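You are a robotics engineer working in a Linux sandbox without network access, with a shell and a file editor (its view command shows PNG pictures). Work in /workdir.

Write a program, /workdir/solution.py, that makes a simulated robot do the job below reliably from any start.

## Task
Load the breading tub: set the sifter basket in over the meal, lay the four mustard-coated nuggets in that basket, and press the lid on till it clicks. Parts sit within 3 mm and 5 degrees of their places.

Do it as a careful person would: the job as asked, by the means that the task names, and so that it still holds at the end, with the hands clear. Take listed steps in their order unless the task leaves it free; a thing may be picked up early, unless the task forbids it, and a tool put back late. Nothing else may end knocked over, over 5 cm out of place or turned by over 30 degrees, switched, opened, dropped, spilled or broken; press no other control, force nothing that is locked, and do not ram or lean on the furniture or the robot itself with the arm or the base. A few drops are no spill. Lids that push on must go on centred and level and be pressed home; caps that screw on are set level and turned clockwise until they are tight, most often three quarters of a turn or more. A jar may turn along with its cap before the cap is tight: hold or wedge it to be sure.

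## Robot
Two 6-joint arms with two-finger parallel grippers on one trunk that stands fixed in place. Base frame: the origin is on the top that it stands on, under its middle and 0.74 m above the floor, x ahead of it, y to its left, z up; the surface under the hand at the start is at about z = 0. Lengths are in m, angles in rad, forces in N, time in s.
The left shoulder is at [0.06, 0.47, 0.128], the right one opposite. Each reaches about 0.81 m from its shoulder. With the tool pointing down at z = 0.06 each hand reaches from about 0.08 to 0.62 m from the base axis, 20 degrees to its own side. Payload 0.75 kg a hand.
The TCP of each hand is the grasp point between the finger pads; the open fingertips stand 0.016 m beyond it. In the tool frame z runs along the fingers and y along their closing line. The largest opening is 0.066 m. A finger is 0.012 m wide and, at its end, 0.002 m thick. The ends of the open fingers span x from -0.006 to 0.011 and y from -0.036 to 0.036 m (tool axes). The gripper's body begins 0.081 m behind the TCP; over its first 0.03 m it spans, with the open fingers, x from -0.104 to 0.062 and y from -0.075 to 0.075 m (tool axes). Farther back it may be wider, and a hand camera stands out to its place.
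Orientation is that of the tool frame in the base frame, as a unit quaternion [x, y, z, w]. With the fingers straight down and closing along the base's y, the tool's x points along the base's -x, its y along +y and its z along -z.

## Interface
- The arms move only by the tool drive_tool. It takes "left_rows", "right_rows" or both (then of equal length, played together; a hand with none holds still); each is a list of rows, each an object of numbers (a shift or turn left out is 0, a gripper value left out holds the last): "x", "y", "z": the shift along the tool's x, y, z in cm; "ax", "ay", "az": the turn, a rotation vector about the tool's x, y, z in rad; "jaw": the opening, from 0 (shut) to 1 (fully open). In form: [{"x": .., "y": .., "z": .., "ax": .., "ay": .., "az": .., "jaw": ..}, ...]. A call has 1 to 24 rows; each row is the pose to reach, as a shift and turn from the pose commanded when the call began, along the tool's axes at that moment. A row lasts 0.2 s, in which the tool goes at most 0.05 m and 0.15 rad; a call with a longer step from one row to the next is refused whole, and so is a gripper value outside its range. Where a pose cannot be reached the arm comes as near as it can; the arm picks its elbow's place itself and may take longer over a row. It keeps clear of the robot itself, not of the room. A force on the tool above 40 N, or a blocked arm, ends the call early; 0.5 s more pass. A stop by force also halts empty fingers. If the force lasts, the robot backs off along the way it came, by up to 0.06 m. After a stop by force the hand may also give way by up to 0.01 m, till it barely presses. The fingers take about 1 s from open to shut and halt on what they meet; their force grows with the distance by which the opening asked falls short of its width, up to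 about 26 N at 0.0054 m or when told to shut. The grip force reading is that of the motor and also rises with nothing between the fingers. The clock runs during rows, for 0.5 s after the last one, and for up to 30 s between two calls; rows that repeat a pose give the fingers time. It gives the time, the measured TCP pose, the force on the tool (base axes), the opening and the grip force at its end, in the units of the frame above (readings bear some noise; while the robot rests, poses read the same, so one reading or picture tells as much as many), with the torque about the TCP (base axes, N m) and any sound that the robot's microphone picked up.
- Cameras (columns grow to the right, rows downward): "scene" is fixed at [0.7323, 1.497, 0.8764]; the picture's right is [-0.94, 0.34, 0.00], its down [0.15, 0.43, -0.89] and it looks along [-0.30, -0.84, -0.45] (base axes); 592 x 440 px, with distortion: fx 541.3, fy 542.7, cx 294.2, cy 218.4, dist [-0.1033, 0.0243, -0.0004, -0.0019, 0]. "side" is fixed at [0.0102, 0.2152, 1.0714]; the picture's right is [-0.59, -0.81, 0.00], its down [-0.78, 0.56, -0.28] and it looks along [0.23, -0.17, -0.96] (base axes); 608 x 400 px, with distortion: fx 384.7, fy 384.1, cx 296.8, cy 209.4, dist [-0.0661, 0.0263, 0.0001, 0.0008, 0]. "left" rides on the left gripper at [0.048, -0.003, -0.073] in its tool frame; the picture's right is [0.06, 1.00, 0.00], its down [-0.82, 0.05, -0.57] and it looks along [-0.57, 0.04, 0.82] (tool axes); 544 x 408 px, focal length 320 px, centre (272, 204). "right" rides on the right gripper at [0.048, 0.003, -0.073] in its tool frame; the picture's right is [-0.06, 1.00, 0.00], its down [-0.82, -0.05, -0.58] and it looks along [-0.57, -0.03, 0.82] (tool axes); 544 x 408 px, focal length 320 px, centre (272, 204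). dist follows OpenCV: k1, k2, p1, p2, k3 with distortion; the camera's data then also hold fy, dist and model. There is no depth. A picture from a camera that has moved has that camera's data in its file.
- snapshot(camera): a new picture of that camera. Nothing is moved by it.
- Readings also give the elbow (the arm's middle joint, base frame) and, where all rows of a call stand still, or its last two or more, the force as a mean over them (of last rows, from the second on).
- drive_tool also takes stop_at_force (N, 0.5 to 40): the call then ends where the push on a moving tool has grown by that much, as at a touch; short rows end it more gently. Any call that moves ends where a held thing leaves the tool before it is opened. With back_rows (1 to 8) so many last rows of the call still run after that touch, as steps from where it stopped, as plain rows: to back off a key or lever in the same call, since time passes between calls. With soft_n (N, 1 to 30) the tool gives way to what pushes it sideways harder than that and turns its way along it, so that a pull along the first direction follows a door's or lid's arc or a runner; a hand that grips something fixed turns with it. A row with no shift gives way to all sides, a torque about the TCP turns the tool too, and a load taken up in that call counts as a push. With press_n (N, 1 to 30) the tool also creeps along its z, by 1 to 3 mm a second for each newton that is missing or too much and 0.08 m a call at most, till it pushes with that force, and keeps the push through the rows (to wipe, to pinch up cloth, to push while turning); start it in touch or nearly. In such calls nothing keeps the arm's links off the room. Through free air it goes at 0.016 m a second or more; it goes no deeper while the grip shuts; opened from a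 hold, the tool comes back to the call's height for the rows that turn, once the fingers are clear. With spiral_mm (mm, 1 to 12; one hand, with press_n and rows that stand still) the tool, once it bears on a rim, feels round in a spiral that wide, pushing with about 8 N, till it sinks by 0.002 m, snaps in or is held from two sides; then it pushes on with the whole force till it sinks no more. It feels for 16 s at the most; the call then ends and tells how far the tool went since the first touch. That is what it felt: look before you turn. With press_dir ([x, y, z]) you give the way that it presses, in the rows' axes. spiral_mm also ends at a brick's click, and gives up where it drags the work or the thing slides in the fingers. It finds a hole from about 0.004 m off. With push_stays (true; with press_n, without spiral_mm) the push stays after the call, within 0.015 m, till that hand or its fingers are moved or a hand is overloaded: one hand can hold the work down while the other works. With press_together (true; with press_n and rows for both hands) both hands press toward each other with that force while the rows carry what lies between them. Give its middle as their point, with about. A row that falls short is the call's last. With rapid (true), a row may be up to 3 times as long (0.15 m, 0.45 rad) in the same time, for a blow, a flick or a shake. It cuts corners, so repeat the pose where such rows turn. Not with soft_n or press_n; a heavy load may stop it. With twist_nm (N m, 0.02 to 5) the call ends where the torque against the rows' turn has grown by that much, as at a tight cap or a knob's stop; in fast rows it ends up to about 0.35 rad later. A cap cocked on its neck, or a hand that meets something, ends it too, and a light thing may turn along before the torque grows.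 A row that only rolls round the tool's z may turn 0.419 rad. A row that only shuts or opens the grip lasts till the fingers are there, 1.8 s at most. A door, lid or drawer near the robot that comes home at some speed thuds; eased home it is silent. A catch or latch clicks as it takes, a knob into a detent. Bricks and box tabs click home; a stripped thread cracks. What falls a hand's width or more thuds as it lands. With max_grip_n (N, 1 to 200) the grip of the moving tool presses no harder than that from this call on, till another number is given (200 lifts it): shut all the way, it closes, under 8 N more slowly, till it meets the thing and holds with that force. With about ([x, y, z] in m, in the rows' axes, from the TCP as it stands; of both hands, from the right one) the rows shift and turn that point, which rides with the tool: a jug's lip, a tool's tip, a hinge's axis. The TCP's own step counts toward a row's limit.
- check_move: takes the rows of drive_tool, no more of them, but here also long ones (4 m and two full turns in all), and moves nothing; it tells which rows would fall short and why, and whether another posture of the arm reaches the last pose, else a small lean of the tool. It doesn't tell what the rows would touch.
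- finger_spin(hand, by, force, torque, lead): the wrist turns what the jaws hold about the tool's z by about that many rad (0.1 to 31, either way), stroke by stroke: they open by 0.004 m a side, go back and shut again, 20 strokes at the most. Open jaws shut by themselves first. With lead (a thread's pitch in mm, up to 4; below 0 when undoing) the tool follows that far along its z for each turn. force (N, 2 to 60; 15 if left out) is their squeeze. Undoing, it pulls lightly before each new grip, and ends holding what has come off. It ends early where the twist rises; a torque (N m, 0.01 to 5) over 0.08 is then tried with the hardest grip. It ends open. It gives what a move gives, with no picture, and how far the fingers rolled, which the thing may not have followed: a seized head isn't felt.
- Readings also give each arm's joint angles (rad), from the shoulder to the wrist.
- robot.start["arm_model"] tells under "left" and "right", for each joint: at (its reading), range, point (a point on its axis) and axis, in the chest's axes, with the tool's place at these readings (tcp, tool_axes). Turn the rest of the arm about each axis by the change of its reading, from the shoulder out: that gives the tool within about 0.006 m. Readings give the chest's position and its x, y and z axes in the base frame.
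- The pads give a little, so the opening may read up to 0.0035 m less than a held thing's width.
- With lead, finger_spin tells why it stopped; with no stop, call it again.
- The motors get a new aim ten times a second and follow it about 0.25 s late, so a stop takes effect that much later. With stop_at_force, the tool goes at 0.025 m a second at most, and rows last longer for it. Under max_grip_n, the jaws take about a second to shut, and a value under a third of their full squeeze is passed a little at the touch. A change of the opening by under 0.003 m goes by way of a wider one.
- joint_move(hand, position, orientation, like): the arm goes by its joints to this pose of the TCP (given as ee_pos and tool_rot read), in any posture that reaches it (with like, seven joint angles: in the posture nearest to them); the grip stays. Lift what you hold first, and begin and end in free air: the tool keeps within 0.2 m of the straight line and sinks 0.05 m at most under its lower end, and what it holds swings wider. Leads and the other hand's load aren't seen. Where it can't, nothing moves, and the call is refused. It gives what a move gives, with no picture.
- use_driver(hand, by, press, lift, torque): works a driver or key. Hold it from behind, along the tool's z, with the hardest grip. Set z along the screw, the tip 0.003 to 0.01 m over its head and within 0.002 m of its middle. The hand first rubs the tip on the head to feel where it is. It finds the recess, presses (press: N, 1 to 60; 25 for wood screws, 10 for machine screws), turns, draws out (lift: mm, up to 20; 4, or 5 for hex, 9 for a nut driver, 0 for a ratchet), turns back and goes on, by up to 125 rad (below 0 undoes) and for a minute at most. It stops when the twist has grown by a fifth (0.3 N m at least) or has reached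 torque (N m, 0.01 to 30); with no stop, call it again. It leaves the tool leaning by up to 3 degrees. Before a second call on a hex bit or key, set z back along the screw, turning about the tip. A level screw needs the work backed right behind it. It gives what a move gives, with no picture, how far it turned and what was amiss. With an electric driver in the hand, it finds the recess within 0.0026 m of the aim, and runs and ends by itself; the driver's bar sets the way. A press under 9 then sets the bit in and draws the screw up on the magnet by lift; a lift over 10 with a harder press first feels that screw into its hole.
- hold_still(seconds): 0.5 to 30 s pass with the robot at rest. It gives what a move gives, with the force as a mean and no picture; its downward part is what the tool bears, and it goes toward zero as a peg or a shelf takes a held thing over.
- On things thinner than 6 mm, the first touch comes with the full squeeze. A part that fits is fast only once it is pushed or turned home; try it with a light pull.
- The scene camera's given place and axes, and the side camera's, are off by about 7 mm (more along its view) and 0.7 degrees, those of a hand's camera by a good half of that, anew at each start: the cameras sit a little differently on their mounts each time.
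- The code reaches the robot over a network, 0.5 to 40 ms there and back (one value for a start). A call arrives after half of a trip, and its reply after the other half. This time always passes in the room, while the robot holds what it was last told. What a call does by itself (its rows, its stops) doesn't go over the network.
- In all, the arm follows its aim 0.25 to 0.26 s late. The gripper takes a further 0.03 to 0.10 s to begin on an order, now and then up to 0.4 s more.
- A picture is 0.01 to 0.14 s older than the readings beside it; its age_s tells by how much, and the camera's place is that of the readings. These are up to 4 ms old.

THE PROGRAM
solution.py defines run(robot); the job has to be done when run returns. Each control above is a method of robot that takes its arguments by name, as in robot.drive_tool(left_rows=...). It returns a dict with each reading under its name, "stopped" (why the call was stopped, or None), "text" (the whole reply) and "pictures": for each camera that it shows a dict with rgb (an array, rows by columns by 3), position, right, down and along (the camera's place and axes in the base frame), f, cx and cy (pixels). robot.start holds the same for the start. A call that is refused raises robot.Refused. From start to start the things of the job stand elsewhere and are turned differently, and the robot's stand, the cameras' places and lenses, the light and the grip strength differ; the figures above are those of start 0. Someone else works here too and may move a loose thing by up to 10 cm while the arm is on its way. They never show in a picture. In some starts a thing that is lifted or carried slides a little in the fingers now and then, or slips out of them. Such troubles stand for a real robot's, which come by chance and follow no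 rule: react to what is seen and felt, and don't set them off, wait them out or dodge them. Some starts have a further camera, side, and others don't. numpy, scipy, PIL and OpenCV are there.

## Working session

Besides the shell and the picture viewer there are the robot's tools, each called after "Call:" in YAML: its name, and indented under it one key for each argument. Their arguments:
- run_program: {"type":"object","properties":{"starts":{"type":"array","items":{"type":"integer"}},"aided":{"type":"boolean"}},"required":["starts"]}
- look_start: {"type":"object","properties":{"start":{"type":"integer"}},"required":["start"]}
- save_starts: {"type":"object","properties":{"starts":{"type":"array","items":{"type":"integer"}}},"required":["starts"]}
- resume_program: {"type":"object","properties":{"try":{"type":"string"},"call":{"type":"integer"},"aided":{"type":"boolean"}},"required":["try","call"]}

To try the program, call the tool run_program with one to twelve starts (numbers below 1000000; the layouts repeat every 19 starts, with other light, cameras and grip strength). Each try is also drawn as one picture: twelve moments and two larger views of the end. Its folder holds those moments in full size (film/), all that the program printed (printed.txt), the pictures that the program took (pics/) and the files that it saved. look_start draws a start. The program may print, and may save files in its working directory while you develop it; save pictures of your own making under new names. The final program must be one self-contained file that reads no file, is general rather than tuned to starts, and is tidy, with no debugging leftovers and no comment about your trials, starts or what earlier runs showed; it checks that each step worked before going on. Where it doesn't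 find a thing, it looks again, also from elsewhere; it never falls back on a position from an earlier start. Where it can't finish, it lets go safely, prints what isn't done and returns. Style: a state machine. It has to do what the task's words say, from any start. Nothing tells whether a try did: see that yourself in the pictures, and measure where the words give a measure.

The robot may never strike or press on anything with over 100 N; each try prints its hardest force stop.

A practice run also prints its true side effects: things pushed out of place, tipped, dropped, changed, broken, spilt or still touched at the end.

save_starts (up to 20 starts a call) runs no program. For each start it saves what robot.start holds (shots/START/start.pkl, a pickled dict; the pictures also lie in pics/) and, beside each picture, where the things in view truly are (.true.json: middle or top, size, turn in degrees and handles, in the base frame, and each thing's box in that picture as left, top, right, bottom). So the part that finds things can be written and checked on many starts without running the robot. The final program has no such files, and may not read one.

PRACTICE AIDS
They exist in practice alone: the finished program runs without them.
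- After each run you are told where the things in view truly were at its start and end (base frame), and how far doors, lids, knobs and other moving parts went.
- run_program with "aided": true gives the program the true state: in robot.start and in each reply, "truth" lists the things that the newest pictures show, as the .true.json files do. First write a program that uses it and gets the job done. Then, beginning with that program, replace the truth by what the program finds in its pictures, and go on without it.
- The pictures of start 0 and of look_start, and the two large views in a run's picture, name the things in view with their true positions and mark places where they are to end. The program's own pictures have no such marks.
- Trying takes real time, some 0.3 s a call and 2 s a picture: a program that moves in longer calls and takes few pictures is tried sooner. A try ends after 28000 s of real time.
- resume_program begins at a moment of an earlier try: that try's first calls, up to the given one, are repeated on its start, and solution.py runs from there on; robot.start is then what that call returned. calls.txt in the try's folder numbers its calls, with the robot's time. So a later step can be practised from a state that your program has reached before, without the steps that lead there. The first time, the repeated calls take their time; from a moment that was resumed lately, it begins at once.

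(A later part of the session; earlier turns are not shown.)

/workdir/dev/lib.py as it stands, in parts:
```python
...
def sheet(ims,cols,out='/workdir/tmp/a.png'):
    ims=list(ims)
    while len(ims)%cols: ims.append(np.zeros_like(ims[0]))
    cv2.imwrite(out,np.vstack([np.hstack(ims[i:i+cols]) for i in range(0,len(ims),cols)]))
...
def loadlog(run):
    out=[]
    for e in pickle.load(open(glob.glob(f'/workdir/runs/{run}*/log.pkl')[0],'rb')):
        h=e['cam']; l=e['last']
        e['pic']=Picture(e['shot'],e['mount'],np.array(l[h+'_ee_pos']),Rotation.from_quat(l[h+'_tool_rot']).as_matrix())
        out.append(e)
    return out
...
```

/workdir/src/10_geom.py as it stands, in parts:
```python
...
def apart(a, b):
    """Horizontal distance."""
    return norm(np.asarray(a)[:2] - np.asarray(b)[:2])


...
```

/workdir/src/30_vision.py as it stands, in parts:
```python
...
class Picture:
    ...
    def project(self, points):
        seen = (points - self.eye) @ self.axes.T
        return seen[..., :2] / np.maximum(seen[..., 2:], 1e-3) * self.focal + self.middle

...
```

```bash
cd /workdir && cat src/30_vision.py
```

```text
# ---------------------------------------------------------------- pictures

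TIP_CORNERS = np.array([[0.0075, -1, 0.0155], [-0.0022, -1, 0.0155],
                        [0.0075, 1, 0.0155], [-0.0022, 1, 0.0155]])   # y in half openings


def disc(radius):
    return cv2.getStructuringElement(cv2.MORPH_ELLIPSE, (2 * radius + 1,) * 2)


class Picture:
    """A hand camera's picture, placed where the arm's readings say that it was taken."""

    def __init__(self, shot, mount=np.zeros(3), tcp=None, frame=None):
        self.rgb = np.ascontiguousarray(shot["rgb"])
        self.axes = Rotation.from_matrix([shot["right"], shot["down"], shot["along"]]).as_matrix()
        self.eye = shot["position"] + mount @ self.axes
        self.focal, self.middle = shot["f"], np.array([shot["cx"], shot["cy"]]) - 0.5
        self.tcp, self.frame = tcp, frame
        red, green, blue = np.log(self.rgb.astype(np.float32) + 12).transpose(2, 0, 1)
        light = (red + green + blue) / 3
        self.maps = {"light": light, "white": np.minimum(red, blue), "red": red - green,
                     "grey": blue - red, "pink": red - 1.5 * green + 0.5 * blue + 0.25 * light}
        self.yellow = ((green - blue > 0.8) & (red > green - 0.05) & (red - green < 0.6)).astype(np.uint8)
        dark = cv2.GaussianBlur(self.rgb, (0, 0), 0.7).max(2) < 62
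        self.dark = cv2.morphologyEx(dark.astype(np.uint8), cv2.MORPH_OPEN, np.ones((5, 5)))
        labels, _ = ndimage.label(self.dark)
        border = np.r_[labels[150:, 0], labels[150:, -1], labels[-1]]
        robot = np.isin(labels, border[border > 0]).astype(np.uint8)
        self.open = np.pad(1 - cv2.dilate(robot, disc(3))[3:-3, 3:-3], 3)
        mustard = cv2.morphologyEx(cv2.morphologyEx(self.yellow, cv2.MORPH_OPEN, disc(2)), cv2.MORPH_CLOSE, disc(7))
        self.clear = self.open & ~cv2.dilate(mustard, disc(4))

    def project(self, points):
        seen = (points - self.eye) @ self.axes.T
        return seen[..., :2] / np.maximum(seen[..., 2:], 1e-3) * self.focal + self.middle

    def slopes(self, points, normals):
        """Pixels by which each point's image moves along its normal for a shift of the point."""
        seen = (points - self.eye) @ self.axes.T
        depth = -(normals * seen[:, :2]).sum(1) / seen[:, 2]
        return np.c_[normals, depth] * (self.focal / seen[:, 2:]) @ self.axes

    def on_plane(self, pixels, z):
        rays = np.insert((np.asarray(pixels, float) - self.middle) / self.focal, 2, 1.0, axis=-1) @ self.axes
        return self.eye + rays * (z - self.eye[2]) / np.minimum(rays[..., 2:], -1e-3)

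    @staticmethod
    def sample(image, pixels):
        flat = np.clip(pixels, -9, 9999).astype(np.float32).reshape(len(pixels), -1, 2)
        values = cv2.remap(image, flat, None, cv2.INTER_LINEAR, borderMode=cv2.BORDER_REPLICATE)
        return values.reshape(pixels.shape[:-1] + image.shape[2:])

    def shows(self, pixels):
        return self.sample(self.clear, pixels) > 0

    def plan_view(self, centre, half, cell):
        """A level grid round centre: its points and their pixels."""
        steps = np.arange(-half, half + cell / 2, cell)
        grid = centre + np.stack([*np.meshgrid(steps, steps), np.zeros((len(steps),) * 2)], -1)
        return grid, self.project(grid)


def camera_offset(picture, opening):
    """How far the camera sits off its given place, from the corners of the open fingertips."""
    labels, _ = ndimage.label(picture.dark)
    seen = []
    for sign, patch in ((1, labels[200:260, :120]), (-1, labels[200:260, -120:])):
        if not patch.any():
            return None
        rows, columns = np.nonzero(labels[:215] == np.bincount(patch[patch > 0]).argmax())
        for score in (0.6 * sign * columns - rows, sign * columns + 0.1 * rows):
            seen.append([columns[score.argmax()], rows[score.argmax()]])
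    corners = picture.tcp + TIP_CORNERS * [1, opening / 2, 1] @ picture.frame.T
    shift = np.zeros(3)
    for _ in range(4):
        miss = (seen - picture.project(corners + shift)).ravel()
        slopes = picture.slopes(np.repeat(corners + shift, 2, 0), np.tile(np.eye(2), (4, 1)))
        shift += np.linalg.lstsq(slopes, miss, rcond=None)[0]
    return -picture.axes @ shift if np.abs(miss).max() < 5 and norm(shift) < 0.02 else None


# ---------------------------------------------------------------- round parts

@dataclass(frozen=True)
class Ring:
    """A circular edge of a part: the named map falls (sign 1) or rises on the way outward."""
    radius: float
    height: float
    map: str
    sign: int = 1
    span: tuple = (-99.0, 99.0)   # outward slopes of the line of sight at which it is an edge
    fine: bool = False       # used only once the fit is close
    under: tuple = ()        # radius and height of an opening that it is seen through


@dataclass(frozen=True)
class Shape:
    name: str
    rings: tuple
    radius: float
    height: float
    grip_height: float = 0.0
    knob: float = 0.0        # the knob's diameter
    seat: float = 0.0        # height of its foot in the loaded tub


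@dataclass
class Pose:
    """A round part: the middle of its foot and its axis; score is the share of edges found."""
    foot: np.ndarray
    axis: np.ndarray = field(default_factory=UP.copy)
    score: float = 0.0
    count: int = 0

    def up(self, height):
        return self.foot + height * self.axis

    @property
    def tilt(self):
        return angle_between(self.axis, UP)


FAR, NEAR = (-99.0, 0.0), (0.0, 99.0)
RIM_Z, RIM_INNER, RIM_OUTER = 0.092, 0.0875, 0.0905
RIM = (Ring(0.0905, RIM_Z, "grey", 1, FAR), Ring(0.0875, 0.0917, "grey", -1, NEAR),
       Ring(0.0876, 0.0915, "grey", -1, (-0.9, 0.0), fine=True))
FOOT = Ring(0.0764, 0.0025, "grey", 1, (0.4, 99.0))
MEAL = Ring(0.0756, 0.0224, "pink", under=(0.0775, 0.037))
TUB = Shape("tub", (MEAL, *RIM, FOOT), RIM_OUTER, RIM_Z)
GRID = tuple(Ring(0.0289 + 0.00943 * i + edge, 0.0039, "white", sign, fine=True, under=(0.0775, 0.028))
             for i in range(5) for edge, sign in ((0.0, 1), (0.0046, -1)))
BASKET = Shape("basket", (Ring(0.0825, 0.028, "white", 1, FAR), Ring(0.0825, 0.0015, "white", 1, NEAR),
                          Ring(0.0785, 0.0277, "white", -1), *GRID),
               0.0825, 0.048, grip_height=0.042, knob=0.023, seat=0.038)
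LID = Shape("lid", (Ring(0.0948, 0.012, "red", 1, FAR), Ring(0.0946, -0.0015, "red", 1, NEAR),
                    Ring(0.0949, 0.0098, "light", 1, (0.25, 99.0), fine=True)),
            0.0975, 0.04, grip_height=0.033, knob=0.032, seat=0.083)


def ring_edges(picture, pose, ring, reach, hidden=None):
    """Search across a ring. Returns its points in the part's axes, their normals in the picture,
    the edge pixels, and which of them are real edges."""
    angles = np.linspace(0, 2 * np.pi, 120 if ring.radius > 0.072 else 45, endpoint=False)
    outward = np.c_[np.cos(angles), np.sin(angles), 0 * angles]
    local = outward * ring.radius + UP * ring.height
    swing = aligning(UP, pose.axis)
    to_eye = (picture.eye - pose.foot) @ swing - local
    slope = (to_eye * outward).sum(1) / np.maximum(to_eye[:, 2], 0.01)
    keep = (ring.span[0] < slope) & (slope <= ring.span[1])
    if ring.under:
        passing = local + to_eye * (ring.under[1] - ring.height) / np.maximum(to_eye[:, 2:], 1e-4)
        keep &= np.hypot(passing[:, 0], passing[:, 1]) < ring.under[0]
    tangents = np.cross(UP, outward)
    points = pose.foot + local @ swing.T
    pixels = picture.project(points)
    keep &= picture.shows(pixels) & ((points - picture.eye) @ picture.axes[2] > 0.02)
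    if hidden is not None:
        keep &= ~hidden(points)
    if not keep.any():
        return np.zeros((0, 3)), np.zeros((0, 2)), np.zeros((0, 2)), np.zeros(0, bool)
    local, points, pixels = local[keep], points[keep], pixels[keep]
    along = picture.project(points + 1e-4 * tangents[keep] @ swing.T) - pixels
    along /= np.linalg.norm(along, axis=1, keepdims=True)
    normals = along[:, ::-1] * [1, -1]
    normals *= np.sign((picture.slopes(points, normals) * (outward[keep] @ swing.T)).sum(1))[:, None]
    steps = np.arange(-reach - 1, reach + 1.1, 0.5)
    comb = (pixels[:, None, None] + steps[:, None, None] * normals[:, None, None]
            + np.arange(-2, 3)[:, None] * along[:, None, None])
    profile = picture.sample(picture.maps[ring.map], comb).mean(2)
    fall = ndimage.gaussian_filter1d(ring.sign * (profile[:, :-2] - profile[:, 2:]), 1.0, axis=1)
    best = fall[:, 1:-1].argmax(1) + 1
    before, peak, after = (fall[np.arange(len(best)), best + i] for i in (-1, 0, 1))
    offset = steps[best + 1] + 0.25 * (before - after) / np.minimum(before - 2 * peak + after, -1e-6)
    real = (peak >= before) & (peak >= after) & (peak > 0.012)
    return local, normals, pixels + offset[:, None] * normals, real


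def fit_rings(picture, rings, guess, reaches, slack=(0.1, 0.03, 0.15), hidden=None):
    """Fit a round part to its edges; slack is how far it may lie from guess: aside, up, tilted."""
    pose = Pose(guess.foot.copy(), guess.axis.copy())
    stiffness = 1 / np.array(slack)[[0, 0, 1, 2, 2]] ** 2
    for reach in reaches:
        used = [ring for ring in rings if reach <= 2.5 or not ring.fine]
        found = [ring_edges(picture, pose, ring, reach, hidden) for ring in used]
        local, normals, edges, real = (np.concatenate(part) for part in zip(*found))
        if real.sum() < 15:
            return Pose(pose.foot, pose.axis)
        for scale in np.maximum(reach / np.array([2, 3, 4, 6, 8]), 0.35):
            arms = local @ aligning(UP, pose.axis).T
            miss = ((edges - picture.project(pose.foot + arms)) * normals).sum(1)
            slopes = picture.slopes(pose.foot + arms, normals)
            jacobian = np.c_[slopes, np.cross(arms, slopes)[:, :2]]
            weights = real / (1 + (miss / scale) ** 2) ** 1.5
            back = np.r_[guess.foot - pose.foot, np.cross(pose.axis, guess.axis)[:2]]
            step = np.linalg.solve(jacobian.T * weights @ jacobian + np.diag(stiffness),
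                                   jacobian.T @ (weights * miss) + stiffness * back)
            pose.foot, pose.axis = pose.foot + step[:3], turn([*step[3:], 0]) @ pose.axis
    pose.count = int((real & (np.abs(miss) < 0.9)).sum())
    pose.score = pose.count / len(real)
    return pose


def centre_votes(picture, name, centre, half, cell, order, profile):
    """Peaks (vote, point) near centre of how well the edges of a map, seen from above, point to there.

    Order 1 asks for a rise toward the point, order 4 for rings and spokes round it; profile weighs
    the edges by their distance."""
    grid, pixels = picture.plan_view(centre, half + 0.11, cell)
    shown = ndimage.binary_erosion(picture.shows(pixels), iterations=2)
    rows, columns = np.gradient(cv2.GaussianBlur(picture.sample(picture.maps[name], pixels), (0, 0), 1.0))
    size = np.hypot(rows, columns)
    edges = np.exp(1j * order * np.arctan2(rows, columns)) * shown * size / (size + 0.012 * order)
    x, y = np.meshgrid(*[np.arange(-int(0.108 / cell), int(0.108 / cell) + 1) * cell] * 2)
    weights = profile(np.hypot(x, y))
    votes = signal.fftconvolve(edges, np.exp(-1j * order * np.arctan2(y, x)) * weights / weights.sum(), "same").real
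    votes[np.linalg.norm(grid[..., :2] - centre[:2], axis=-1) > half] = 0
    peaks = (votes == ndimage.maximum_filter(votes, int(0.033 / cell))) & (votes > 0.09 / order)
    return list(zip(votes[peaks], grid[peaks]))


def strongest(peaks, count):
    return [point for _, point in sorted(peaks, key=lambda peak: -peak[0])[:count]]


def looks_like(picture, shape, pose):
    """Whether the colour inside the fitted outline suits the part."""
    points = pose.up(shape.rings[0].height) + np.array(
        [level(a) * r for a in np.linspace(0, 6.2, 40) for r in (0.03, 0.045, 0.06)]) @ aligning(UP, pose.axis).T
    pixels = picture.project(points)
    pixels = pixels[picture.shows(pixels)]
    if len(pixels) < 25:
        return False
    colours = np.log(picture.sample(picture.rgb, pixels) + 12.0)
    if shape is BASKET:
        brightest = colours[np.argsort(-colours[:, 2])[:len(colours) // 5]]
        return np.ptp(np.median(brightest, 0)) < 0.3 and colours[:, 2].std() > 0.1
    red, green, blue = np.median(colours, 0)
    return red - green > 0.6 if shape is LID else 0.05 < red - green < 0.5 and green - blue < 0.4


def round_guesses(picture, shape, near, half):
    """Ever wider tries at a part's pose, each good enough to begin a fine fit from."""
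    yield near
    if shape is BASKET:
        floor = GRID[0].height
        peaks = centre_votes(picture, "white", near.up(floor), half + 0.02, 0.001, 4,
                             lambda r: (r > 0.02) & (r < 0.07))
        for point in strongest(peaks, 2):
            for rise in (0.0, 0.009, -0.009, 0.018, -0.018, 0.028, -0.028, 0.04, -0.04):
                yield Pose(picture.on_plane(picture.project(point), point[2] + rise) - floor * UP, near.axis)
    ring, peaks = shape.rings[0], []
    for rise in (0.0, 0.014, -0.014, 0.028):
        peaks += centre_votes(picture, ring.map, near.up(ring.height + rise), half + 0.02, 0.003, 1,
                              lambda r: np.exp(-((r - ring.radius) / 0.005) ** 2))
    for point in [near.up(ring.height)] + strongest(peaks, 6):
        guess = Pose(point - ring.height * UP, near.axis)
        for reaches in ((8, 6), (20, 14, 10)):
            pose = fit_rings(picture, shape.rings, guess, reaches, (0.1, 0.015, 0.03))
            yield fit_rings(picture, shape.rings, pose, (7, 5), (0.1, 0.03, 0.05))


def find_round(picture, shape, near, half=0.05):
    """The best fit of a shape within half of a pose, or None."""
    best = None
    for guess in round_guesses(picture, shape, near, half):
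        pose = fit_rings(picture, shape.rings, guess, (5, 3.5, 2.5, 2, 1.5))
        if (pose.score > 0.55 and pose.count > 40 and pose.tilt < 0.6 and -0.04 < pose.foot[2] < 0.2
                and looks_like(picture, shape, pose) and (best is None or pose.count > best.count)):
            best = pose
            if best.score > 0.75:
                break
    return best
```

```bash
cd /workdir && cat dev/e3.py dev/hook.py dev/lib.py dev/n0.py show.py mk.sh
```

```text
CAMERA = np.array([0.048, 0.0, -0.073])
def look(arm):
    return Picture(arm.rig.robot.snapshot(camera=arm.name)["pictures"][arm.name], arm.mount, arm.position, arm.frame)
def leaning(heading, lean): return tool_frame(heading, lean*level(heading)[:2])
def vantage(target, distance, slant, heading, ahead=0.32):
    frame = leaning(heading, slant - ahead)
    eye = target - distance * (np.sin(slant) * level(heading) - np.cos(slant) * UP)
    return eye - frame @ CAMERA, frame
def pick(arm, shape, pose, lean):
    knob = pose.up(shape.grip_height)
    for turn_ in (0,-.4,-.8,-1.2,-1.5):
        frame = leaning(arm.azimuth(knob)+turn_, lean)
        if all(arm.reaches(knob - d*frame[:,2], frame, .03) for d in (0,.08,.16)): break
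    arm.move(knob-.16*frame[:,2],frame,jaw=.066)
    est=[]
    for d in (.16,.08):
        arm.move(knob-d*frame[:,2],frame)
        TAG[0]=f'pick {shape.name} {d}'
        pose=find_round(look(arm),shape,pose,.06); knob=pose.up(shape.grip_height); est.append(knob)
        print(shape.name,d,mm(knob-true_foot(shape.name)),np.degrees(pose.axis[:2]),pose.score*100)
    knob=2*est[1]-est[0]
    arm.move(knob-.03*frame[:,2],frame,speed=.1,within=.003)
    arm.move(knob,frame,speed=.05,within=.0015)
    TAG[0]=f'at {shape.name}'; look(arm); b=true_foot(shape.name)
    arm.grip(0); print('width',mm(arm.width))
    TAG[0]=f'grip {shape.name}'; look(arm); print('moved',mm(true_foot(shape.name)-b),TRUTH[NAMES[shape.name]])
    arm.move(arm.position+UP*.05,frame,speed=.08)
    TAG[0]=f'lift {shape.name}'; look(arm); print('width',mm(arm.width),TRUTH[NAMES[shape.name]])
def lean_for(arm,point):
    for lean in np.arange(0,.75,.05):
        if arm.reaches(point,leaning(arm.azimuth(point),lean),.025): break
    return lean
def watch(rig,shape,holder,w,tub):
    TAG[0]=f'watch {shape.name}'
    pic=look(w); guess=Pose(holder.position-UP*shape.grip_height+watch.off,tub.axis)
    part=find_round(pic,shape,guess,.04)
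    t=TRUTH[NAMES[shape.name]]
    if part is None: print('no part',t); return None
    watch.off=part.foot-holder.position+UP*shape.grip_height
    S=aligning(tub.axis,UP); print('seen',mm(S@(part.foot-tub.foot)),'true',mm(true_foot(shape.name)-true_foot('tub')),'tilt %.1f %s score %.2f'%(np.degrees(angle_between(part.axis,tub.axis)),t['tilt'],part.score),holder.reading('wrist_force'))
    return part
def place(rig,shape,holder,w,tub,lean,heights):
    top=at_height(true_foot('tub'),.13+shape.grip_height); frame=leaning(holder.azimuth(top),lean)
    holder.move(at_height(holder.position,top[2]))
    holder.move(top,frame); watch.off=np.zeros(3)
    S=aligning(tub.axis,UP)
    for z,n in heights:
        for k in range(n):
            part=watch(rig,shape,holder,w,tub)
            if part is None: return
            shift=S@(tub.up(z+shape.grip_height)-part.up(shape.grip_height)); fix=aligning(S@part.axis,UP)
            if norm(shift)<.001 and angle_between(part.axis,tub.axis)<.01: break
            stop=holder.follow(holder.route(holder.position+shift,fix@holder.frame,.05),learn=z>shape.seat)
            if stop: print('STOP',stop)
    watch(rig,shape,holder,w,tub)
def run(robot):
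    rig=Rig(robot); install(rig)
    try: body(rig)
    finally: save()
def body(rig):
    robot=rig.robot
    for a in rig.arms:
        a.mount=camera_offset(Picture(robot.start['pictures'][a.name],np.zeros(3),a.position,a.frame),a.width); a.reset_aim()
    L,R=rig.arms
    R.move(np.array([.3,-.4,.25]),tool_frame(.3))
    lean=lean_for(L,at_height(true_foot('tub'),.172)); print('lean',lean)
    pick(L,BASKET,Pose(true_foot('basket')),lean)
    t=true_foot('tub')
    for dh in (0,.2,.4,.6):
        p,f=vantage(t+UP*.092,.30,.87,R.azimuth(t)+dh,.45)
        if R.reaches(p,f): break
    R.move(p,f); TAG[0]='tub'
    tub=find_round(look(R),TUB,Pose(t),.1); print('tub',mm(tub.foot-true_foot('tub')),np.degrees(tub.axis[:2]),tub.score*100)
    place(rig,BASKET,L,R,tub,lean,[(.107,2),(.07,1),(.042,3),(.032,1)])
    L.grip(.045); watch(rig,BASKET,L,R,tub)
    L.move(L.position-L.frame[:,2]*.1+UP*.02); L.move(np.array([.3,.25,.22]),leaning(-.7,lean))
    TAG[0]='loaded'; look(R); print(TRUTH[NAMES['basket']],TRUTH[NAMES['tub']])
    pick(L,LID,Pose(true_foot('lid')),lean)
    place(rig,LID,L,R,tub,lean,[(.107,2),(.097,3),(.078,1)])
    for f in (6,12,18,24,30):
        r=rig.call('drive_tool',left_rows=[{}]*10,press_n=f,press_dir=(L.frame.T@-UP).tolist()); print('press',f,r['stopped'],r['left_mean force'],[l for l in r['text'].split('\n') if not l.startswith(('left','right','chest','time'))],[k for k in r if not k.startswith(('left','right','chest'))]); watch(rig,LID,L,R,tub)
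        if 'click' in r['text']: break
    L.grip(.066); watch(rig,LID,L,R,tub)

# ================= development hook
import pickle
np.set_printoptions(precision=1,suppress=True,linewidth=170)
LOG=[]; TRUTH={}; NAMES={'tub':'breading tub','basket':'sifter basket','lid':'breading tub lid'}
def note_truth(r):
    for t in r.get('truth') or []:
        if 'nugget' not in t['name']: TRUTH[t['name']]=t
def true_foot(name):
    t=TRUTH[NAMES[name]]; return at_height(t['centre'],t['foot_top_z'][0])
def install(rig):
    robot=rig.robot; note_truth(robot.start); snap=robot.snapshot
    def snapshot(camera):
        r=snap(camera=camera); note_truth(r)
        arm=getattr(rig,camera,None)
        LOG.append(dict(cam=camera,shot=r['pictures'][camera],truth=r.get('truth'),tag=TAG[0],last={k:v for k,v in rig.reply.items() if k not in('pictures','arm_model')},mount=arm and arm.mount))
        return r
    robot.snapshot=snapshot
TAG=['']
def save(): pickle.dump(LOG,open('log.pkl','wb'))
def mm(v): return np.round(np.asarray(v)*1000,1)
import glob, pickle, json, numpy as np, cv2, time
np.set_printoptions(precision=1,suppress=True,linewidth=170)
exec(''.join(open(f).read() for f in sorted(glob.glob('/workdir/src/*.py'))))
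def startpic(d,h,mount=np.zeros(3)):
    return Picture(d['pictures'][h],mount,np.array(d[h+'_ee_pos']),Rotation.from_quat(d[h+'_tool_rot']).as_matrix())
def overlay(pic,items,s=1):
    im=cv2.resize(pic.rgb[:,:,::-1].copy(),None,fx=s,fy=s,interpolation=cv2.INTER_CUBIC)
    for rings,pose in items:
        for rg in rings:
            if rg.under: continue
            l,n,e,real=ring_edges(pic,pose,rg,1.5)
            if not len(l): continue
            u=pic.project(pose.foot+l@aligning(UP,pose.axis).T)
            for a,b,r in zip(u,e,real): cv2.circle(im,tuple(((a+.5)*s-.5).round().astype(int)),0 if s==1 else 1,(255,0,0) if r and norm(a-b)<.9 else (0,0,255),-1)
    return im
def sheet(ims,cols,out='/workdir/tmp/a.png'):
    ims=list(ims)
    while len(ims)%cols: ims.append(np.zeros_like(ims[0]))
    cv2.imwrite(out,np.vstack([np.hstack(ims[i:i+cols]) for i in range(0,len(ims),cols)]))
NAMES={'tub':'breading tub','basket':'sifter basket','lid':'breading tub lid'}
def loadlog(run):
    out=[]
    for e in pickle.load(open(glob.glob(f'/workdir/runs/{run}*/log.pkl')[0],'rb')):
        h=e['cam']; l=e['last']
        e['pic']=Picture(e['shot'],e['mount'],np.array(l[h+'_ee_pos']),Rotation.from_quat(l[h+'_tool_rot']).as_matrix())
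        out.append(e)
    return out
def tfoot(e,name):
    t=[t for t in e['truth'] if t['name']==NAMES[name]]
    return at_height(t[0]['centre'],t[0]['foot_top_z'][0]) if t else None
def label(im,t): im=im.copy(); cv2.putText(im,t,(4,400),0,.5,(0,255,255),1); return im
exec(open('/workdir/dev/lib.py').read())
def truth(s):
    T={}
    for f in glob.glob(f'/workdir/shots/{s}/pics/*.true.json'):
        j=json.load(open(f)); j=j['things'] if isinstance(j,dict) else j
        for t in j: T[(t['name'],tuple(t['centre']))]=t
    return list(T.values())
def sd_dish(p,d,half=.105,r=.02):
    a=np.radians(d['yaw']); v=p[...,:2]-np.array(d['centre'][:2]); u=np.abs(v@np.array([[np.cos(a),-np.sin(a)],[np.sin(a),np.cos(a)]]))-(half-r)
    return np.linalg.norm(np.maximum(u,0),axis=-1)+np.minimum(u.max(-1),0)-r
if __name__=='__main__':
  for s in range(19):
    T=truth(s); g=lambda n:[t for t in T if n in t['name']]
    tub=[t for t in T if t['name']=='breading tub'][0]; d=g('dish')[0]; lf=g('leaflet')[0]
    print(s,'tub',tub['centre'][:2],'DL %.3f DR %.3f'%(apart(tub['centre'],[.06,.47]),apart(tub['centre'],[.06,-.47])),'leaf',lf['centre'][:2],lf['yaw'],lf['size'][:2])
    for n in g('nugget'):
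        c=np.array(n['centre']); a=np.radians(n['yaw']); w=level(a); l=level(a+np.pi/2)
        F=np.array([c+sg*w*.021+k*l*.007 for sg in(1,-1) for k in(1,-1)])
        sd=sd_dish(F,d); 
        oth=min(apart(c,m['centre']) for m in g('nugget') if m is not n)
        print('    ',n['centre'],int(n['yaw']+90),'dishC %.0f'%(sd_dish(c,d)*1000),'fing %.0f'%((sd.min() if c[2]<.013 else -sd.max())*1000),'tub %.0f'%(apart(c,tub['centre'])*1000-90),'tubF %.0f'%(min(apart(f,tub['centre']) for f in F)*1000-90),'oth %.0f'%(oth*1000),'DR %.2f DL %.2f'%(apart(c,[.06,-.47]),apart(c,[.06,.47])))
import sys
exec(open('/workdir/dev/lib.py').read())
L=pickle.load(open(glob.glob(f'/workdir/runs/{sys.argv[1]}*/log.pkl')[0],'rb'))
idx=[int(i) for i in sys.argv[2:]] or range(len(L))
ims=[label(L[i]['shot']['rgb'][:,:,::-1],f"{i} {L[i]['cam']} {L[i]['tag']}") for i in idx]
cols=3 if len(ims)<=9 else 4 if len(ims)<=16 else 6
if cols>3: ims=[cv2.resize(i,None,fx=3/cols,fy=3/cols,interpolation=cv2.INTER_AREA) for i in ims]
sheet(ims,min(cols,len(ims)))
#!/bin/bash
cd /workdir; cat src/*.py "$@" > solution.py; python -m py_compile solution.py
```

```bash
cd /workdir && cat dev/e4.py && python dev/n0.py && python show.py 009_start21
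```

```text
CAMERA = np.array([0.048, 0.0, -0.073])
def look(arm):
    return Picture(arm.rig.robot.snapshot(camera=arm.name)["pictures"][arm.name], arm.mount, arm.position, arm.frame)
def leaning(heading, lean): return tool_frame(heading, lean*level(heading)[:2])
def run(robot):
    rig=Rig(robot); install(rig)
    try: body(rig)
    finally: save()
def body(rig):
    robot=rig.robot
    for a in rig.arms:
        a.mount=camera_offset(Picture(robot.start['pictures'][a.name],np.zeros(3),a.position,a.frame),a.width); a.reset_aim()
    L,R=rig.arms
    for eye,h,lean in (((.2,.3,.4),0,-.1),((.2,.3,.4),0,.25)):
        f=leaning(h,lean); L.move(np.array(eye)-f@CAMERA,f); TAG[0]='survey'; look(L)
    for eye,h,lean in (((.22,-.08,.38),.3,-.3),((.22,-.08,.38),.3,.05),((.22,-.08,.38),.3,.4),((.24,-.36,.38),0,.4),((.24,-.36,.38),0,.05),((.24,-.36,.38),0,-.3)):
        f=leaning(h,lean)
        if not R.reaches(np.array(eye)-f@CAMERA,f): print('skip',eye,lean); continue
        R.move(np.array(eye)-f@CAMERA,f); TAG[0]='survey'; look(R)
    N={tuple(t['centre']):t for e in LOG for t in e['truth'] if 'nugget' in t['name']}
    for c,t in N.items():
        c=np.array(c); a=np.radians(t['yaw']+90)
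        hs=sorted((a,a+np.pi),key=lambda h: np.cos(h) if c[0]>.4 else -np.cos(h-R.azimuth(c)))
        for h in hs:
            f=tool_frame(h)
            if all(R.reaches(at_height(c,z),f) for z in (.06,.15)): break
        else: print('skip',c); continue
        R.move(at_height(c,.15),f); TAG[0]='hover'; look(R)
        if apart(c,true_foot('tub'))>.15 and c[0]<.51:
            R.move(at_height(c,.062),f); TAG[0]='close'; look(R); R.move(at_height(c,.15),f)
0 tub [0.305, -0.096] DL 0.617 DR 0.447 leaf [0.602, -0.128] -96.0 [0.42, 0.193]
     [0.331, -0.294, 0.016] 190 dishC -44 fing 22 tub 110 tubF 89 oth 102 DR 0.32 DL 0.81
     [0.178, -0.312, 0.011] 5 dishC 72 fing 63 tub 161 tubF 139 oth 154 DR 0.20 DL 0.79
     [0.43, -0.318, 0.016] -57 dishC -30 fing 9 tub 165 tubF 157 oth 102 DR 0.40 DL 0.87
     [0.323, -0.421, 0.016] 31 dishC -39 fing 17 tub 235 tubF 214 oth 127 DR 0.27 DL 0.93
1 tub [0.355, 0.016] DL 0.541 DR 0.569 leaf [0.601, -0.009] -89.0 [0.42, 0.193]
     [0.224, -0.234, 0.011] 208 dishC 26 fing 10 tub 192 tubF 175 oth 174 DR 0.29 DL 0.72
     [0.491, -0.277, 0.011] 122 dishC 31 fing 9 tub 233 tubF 224 oth 126 DR 0.47 DL 0.86
     [0.394, -0.196, 0.016] 92 dishC -46 fing 38 tub 126 tubF 117 oth 75 DR 0.43 DL 0.75
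     [0.401, -0.121, 0.011] -2 dishC 29 fing 8 tub 55 tubF 32 oth 75 DR 0.49 DL 0.68
2 tub [0.314, -0.112] DL 0.635 DR 0.439 leaf [0.617, 0.039] -88.0 [0.42, 0.193]
     [0.229, -0.341, 0.011] 85 dishC 21 fing -1 tub 154 tubF 143 oth 110 DR 0.21 DL 0.83
     [0.448, -0.525, 0.011] -64 dishC 65 fing 53 tub 344 tubF 335 oth 170 DR 0.39 DL 1.07
     [0.332, -0.302, 0.016] 30 dishC -52 fing 30 tub 101 tubF 79 oth 98 DR 0.32 DL 0.82
     [0.333, -0.4, 0.016] 266 dishC -60 fing 52 tub 199 tubF 190 oth 98 DR 0.28 DL 0.91
3 tub [0.386, -0.116] DL 0.671 DR 0.481 leaf [0.615, -0.095] -90.0 [0.42, 0.193]
     [0.29, -0.283, 0.016] 148 dishC -33 fing 11 tub 103 tubF 81 oth 78 DR 0.30 DL 0.79
     [0.294, -0.361, 0.016] 90 dishC -44 fing 23 tub 172 tubF 158 oth 78 DR 0.26 DL 0.86
     [0.383, -0.487, 0.011] 97 dishC 27 fing 17 tub 281 tubF 272 oth 154 DR 0.32 DL 1.01
     [0.475, -0.284, 0.011] 262 dishC 15 fing -7 tub 100 tubF 83 oth 185 DR 0.45 DL 0.86
4 tub [0.208, -0.096] DL 0.585 DR 0.402 leaf [0.617, -0.083] -89.0 [0.42, 0.193]
     [0.346, -0.402, 0.016] -12 dishC -58 fing 36 tub 246 tubF 225 oth 149 DR 0.29 DL 0.92
     [0.49, -0.365, 0.011] 216 dishC 30 fing 12 tub 300 tubF 278 oth 149 DR 0.44 DL 0.94
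     [0.458, -0.096, 0.011] 93 dishC 155 fing 146 tub 160 tubF 139 oth 271 DR 0.55 DL 0.69
     [0.221, -0.297, 0.011] 17 dishC 29 fing 16 tub 111 tubF 89 oth 163 DR 0.24 DL 0.78
5 tub [0.355, -0.095] DL 0.637 DR 0.477 leaf [0.599, -0.118] -90.0 [0.42, 0.193]
     [0.326, -0.225, 0.011] 163 dishC 25 fing 3 tub 43 tubF 22 oth 100 DR 0.36 DL 0.74
     [0.502, -0.506, 0.011] -77 dishC 71 fing 55 tub 346 tubF 338 oth 191 DR 0.44 DL 1.07
     [0.291, -0.319, 0.016] 131 dishC -41 fing 21 tub 143 tubF 122 oth 100 DR 0.28 DL 0.82
     [0.311, -0.501, 0.011] -70 dishC 41 fing 27 tub 318 tubF 303 oth 183 DR 0.25 DL 1.00
6 tub [0.309, -0.083] DL 0.606 DR 0.460 leaf [0.552, 0.058] -90.0 [0.42, 0.193]
     [0.153, 0.033, 0.011] 75 dishC 242 fing 226 tub 104 tubF 82 oth 333 DR 0.51 DL 0.45
     [0.236, -0.29, 0.016] 140 dishC -36 fing 17 tub 129 tubF 107 oth 79 DR 0.25 DL 0.78
     [0.309, -0.261, 0.016] 106 dishC -61 fing 48 tub 88 tubF 76 oth 79 DR 0.33 DL 0.77
     [0.178, -0.388, 0.011] 107 dishC 22 fing -0 tub 242 tubF 223 oth 114 DR 0.14 DL 0.87
7 tub [0.351, 0.019] DL 0.537 DR 0.569 leaf [0.601, 0.097] -97.0 [0.42, 0.193]
     [0.348, -0.208, 0.016] 122 dishC -58 fing 41 tub 137 tubF 120 oth 144 DR 0.39 DL 0.74
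     [0.15, -0.121, 0.011] 136 dishC 110 fing 97 tub 155 tubF 133 oth 215 DR 0.36 DL 0.60
     [0.235, -0.319, 0.011] -85 dishC 15 fing -7 tub 267 tubF 253 oth 158 DR 0.23 DL 0.81
     [0.49, -0.232, 0.011] -90 dishC 30 fing 9 tub 197 tubF 181 oth 144 DR 0.49 DL 0.82
8 tub [0.275, -0.061] DL 0.573 DR 0.462 leaf [0.558, -0.047] -89.0 [0.42, 0.193]
     [0.12, -0.236, 0.011] 165 dishC 80 fing 68 tub 144 tubF 122 oth 239 DR 0.24 DL 0.71
     [0.359, -0.248, 0.016] -2 dishC -48 fing 27 tub 115 tubF 93 oth 116 DR 0.37 DL 0.78
     [0.442, -0.329, 0.011] 104 dishC 32 fing 10 tub 226 tubF 213 oth 116 DR 0.41 DL 0.89
     [0.334, -0.471, 0.011] 18 dishC 61 fing 39 tub 324 tubF 302 oth 178 DR 0.27 DL 0.98
9 tub [0.299, -0.031] DL 0.555 DR 0.500 leaf [0.602, 0.017] -90.0 [0.42, 0.193]
     [0.495, -0.28, 0.011] 126 dishC 35 fing 14 tub 227 tubF 220 oth 164 DR 0.47 DL 0.87
     [0.365, -0.38, 0.016] 184 dishC -30 fing 9 tub 265 tubF 244 oth 164 DR 0.32 DL 0.90
     [0.26, -0.178, 0.011] 29 dishC 23 fing 1 tub 62 tubF 42 oth 143 DR 0.35 DL 0.68
     [0.202, -0.309, 0.011] 255 dishC 48 fing 26 tub 204 tubF 197 oth 143 DR 0.21 DL 0.79
10 tub [0.397, -0.022] DL 0.596 DR 0.561 leaf [0.61, -0.026] -90.0 [0.42, 0.193]
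     [0.36, -0.359, 0.016] 55 dishC -51 fing 33 tub 249 tubF 233 oth 79 DR 0.32 DL 0.88
     [0.281, -0.354, 0.016] 106 dishC -31 fing 9 tub 262 tubF 244 oth 79 DR 0.25 DL 0.85
     [0.181, -0.319, 0.011] 226 dishC 69 fing 49 tub 277 tubF 268 oth 106 DR 0.19 DL 0.80
     [0.499, -0.348, 0.011] 74 dishC 39 fing 17 tub 252 tubF 234 oth 139 DR 0.46 DL 0.93
11 tub [0.191, -0.105] DL 0.590 DR 0.388 leaf [0.607, -0.123] -87.0 [0.42, 0.193]
     [0.443, -0.201, 0.011] -40 dishC 49 fing 28 tub 180 tubF 167 oth 133 DR 0.47 DL 0.77
     [0.19, -0.353, 0.011] 224 dishC 60 fing 40 tub 158 tubF 138 oth 295 DR 0.17 DL 0.83
     [0.413, -0.071, 0.011] 254 dishC 179 fing 166 tub 135 tubF 113 oth 133 DR 0.53 DL 0.65
     [0.493, -0.403, 0.011] 179 dishC 33 fing 26 tub 334 tubF 315 oth 208 DR 0.44 DL 0.97
12 tub [0.232, -0.132] DL 0.626 DR 0.379 leaf [0.561, -0.103] -85.0 [0.42, 0.193]
     [0.451, -0.376, 0.011] -3 dishC 41 fing 33 tub 238 tubF 218 oth 201 DR 0.40 DL 0.93
     [0.312, -0.531, 0.011] -48 dishC 71 fing 52 tub 317 tubF 300 oth 208 DR 0.26 DL 1.03
     [0.376, -0.19, 0.011] 83 dishC 60 fing 51 tub 65 tubF 43 oth 201 DR 0.42 DL 0.73
     [0.175, -0.354, 0.011] 55 dishC 25 fing 4 tub 139 tubF 126 oth 224 DR 0.16 DL 0.83
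13 tub [0.264, 0.024] DL 0.490 DR 0.534 leaf [0.607, -0.099] -89.0 [0.42, 0.193]
     [0.283, -0.108, 0.011] 10 dishC 42 fing 20 tub 43 tubF 22 oth 196 DR 0.43 DL 0.62
     [0.221, -0.324, 0.011] 249 dishC 29 fing 7 tub 261 tubF 249 oth 121 DR 0.22 DL 0.81
     [0.411, 0.04, 0.011] 14 dishC 190 fing 168 tub 58 tubF 50 oth 196 DR 0.62 DL 0.56
     [0.325, -0.386, 0.011] 149 dishC 26 fing 4 tub 325 tubF 304 oth 121 DR 0.28 DL 0.90
14 tub [0.254, -0.102] DL 0.604 DR 0.416 leaf [0.612, -0.12] -91.0 [0.42, 0.193]
     [0.295, -0.286, 0.016] 211 dishC -36 fing 14 tub 99 tubF 76 oth 139 DR 0.30 DL 0.79
     [0.419, -0.532, 0.011] 132 dishC 72 fing 53 tub 371 tubF 357 oth 144 DR 0.36 DL 1.06
     [0.453, -0.203, 0.011] 178 dishC 48 fing 27 tub 133 tubF 119 oth 178 DR 0.48 DL 0.78
     [0.326, -0.422, 0.016] -49 dishC -38 fing 19 tub 238 tubF 222 oth 139 DR 0.27 DL 0.93
15 tub [0.332, -0.094] DL 0.626 DR 0.464 leaf [0.566, -0.086] -92.0 [0.42, 0.193]
     [0.153, -0.056, 0.011] 205 dishC 204 fing 183 tub 93 tubF 75 oth 279 DR 0.42 DL 0.53
     [0.3, -0.293, 0.016] -21 dishC -43 fing 21 tub 112 tubF 90 oth 173 DR 0.30 DL 0.80
     [0.447, -0.385, 0.011] 262 dishC 37 fing 15 tub 223 tubF 207 oth 173 DR 0.40 DL 0.94
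     [0.179, -0.447, 0.011] -85 dishC 22 fing 1 tub 295 tubF 279 oth 196 DR 0.12 DL 0.92
16 tub [0.271, -0.066] DL 0.576 DR 0.456 leaf [0.567, -0.014] -88.0 [0.42, 0.193]
     [0.265, -0.263, 0.016] 8 dishC -63 fing 41 tub 107 tubF 85 oth 83 DR 0.29 DL 0.76
     [0.38, -0.442, 0.011] 16 dishC 32 fing 10 tub 301 tubF 281 oth 135 DR 0.32 DL 0.97
     [0.288, -0.343, 0.016] 40 dishC -67 fing 46 tub 188 tubF 167 oth 83 DR 0.26 DL 0.84
     [0.171, -0.233, 0.011] 184 dishC 29 fing 21 tub 105 tubF 84 oth 99 DR 0.26 DL 0.71
17 tub [0.257, -0.101] DL 0.604 DR 0.418 leaf [0.612, -0.042] -95.0 [0.42, 0.193]
     [0.405, -0.383, 0.016] 174 dishC -53 fing 44 tub 228 tubF 207 oth 80 DR 0.36 DL 0.92
     [0.469, -0.473, 0.011] 247 dishC 18 fing -3 tub 338 tubF 317 oth 92 DR 0.41 DL 1.03
     [0.3, -0.348, 0.016] 185 dishC -52 fing 43 tub 161 tubF 139 oth 111 DR 0.27 DL 0.85
     [0.485, -0.382, 0.011] 180 dishC 27 fing 20 tub 272 tubF 251 oth 80 DR 0.43 DL 0.95
18 tub [0.313, -0.029] DL 0.559 DR 0.508 leaf [0.555, 0.015] -87.0 [0.42, 0.193]
     [0.177, -0.283, 0.011] -87 dishC 23 fing 2 tub 198 tubF 182 oth 133 DR 0.22 DL 0.76
     [0.181, -0.15, 0.011] 260 dishC 24 fing 2 tub 89 tubF 71 oth 133 DR 0.34 DL 0.63
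     [0.367, -0.233, 0.016] 90 dishC -43 fing 22 tub 121 tubF 110 oth 98 DR 0.39 DL 0.77
     [0.443, -0.295, 0.011] 124 dishC 33 fing 12 tub 206 tubF 197 oth 98 DR 0.42 DL 0.86
```

View /workdir/tmp/a.png

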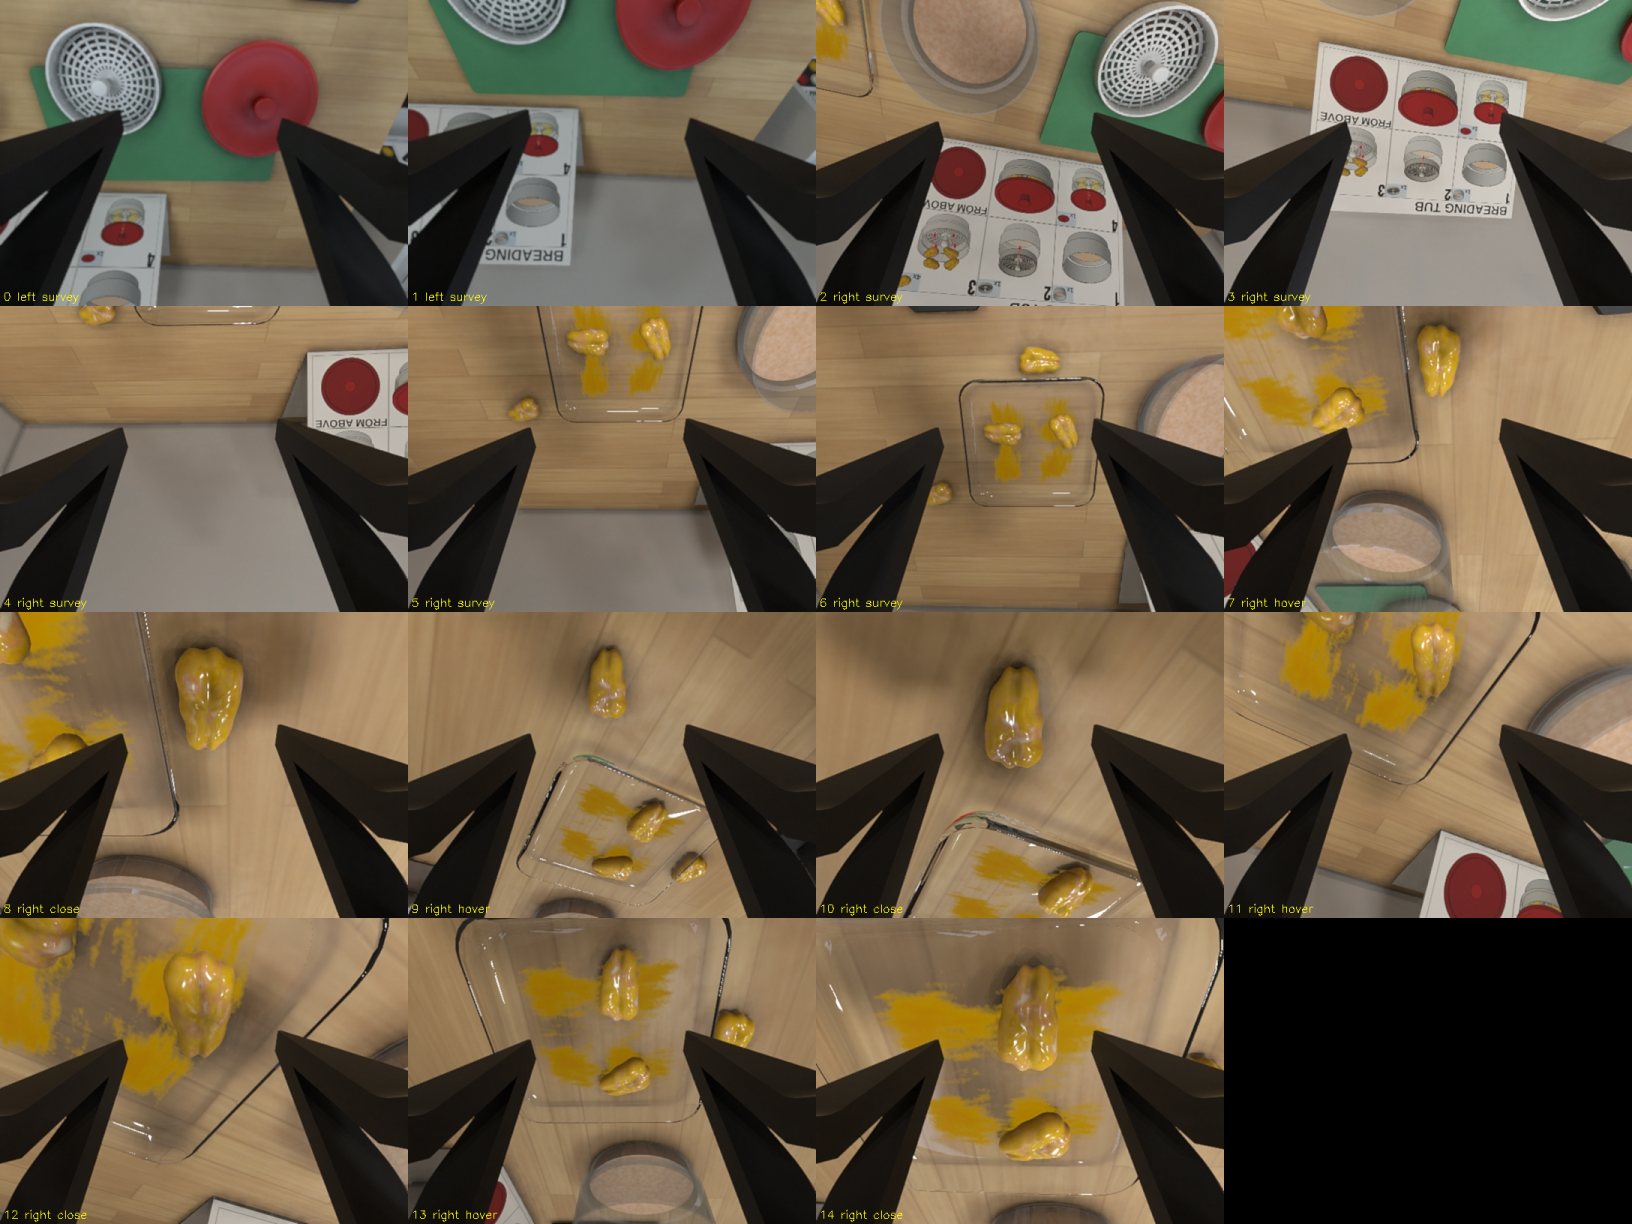

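```bash
cd /workdir && cat > dev/n1.py <<'E'
exec(open('/workdir/dev/lib.py').read())
RUNS=['009_start%d'%s for s in (19,21,22,25,29,33,35,36)]
def nugs(e): return [t for t in e['truth'] if 'nugget' in t['name']]
if __name__=='__main__':
    ims=[]
    for r in RUNS:
        for i,e in enumerate(loadlog(r)):
            if e['tag'] not in('hover','close'): continue
            p=e['pic']; N=nugs(e)
            t=min(N,key=lambda t:apart(t['centre'],p.tcp))
            if t['centre'][2]<.013: continue
            u=p.project(np.array(t['centre'])); s=110 if e['tag']=='close' else 80
            c=cv2.getRectSubPix(p.rgb[:,:,::-1].copy(),(2*s,2*s),tuple(map(float,u)))
            c=cv2.resize(c,(270,270),interpolation=cv2.INTER_CUBIC); cv2.putText(c,r[-2:]+' %d'%i,(3,12),0,.45,(255,255,255)); ims.append(c)
    sheet(ims,6); print(len(ims)); print(t)
E
python dev/n1.py
```

```text
34
{'name': 'mustard-coated catfish nugget', 'centre': [0.485, -0.382, 0.011], 'size': [0.036, 0.06, 0.021], 'yaw': 90.0, 'tilt': 0, 'foot_top_z': [0.0, 0.021]}
```

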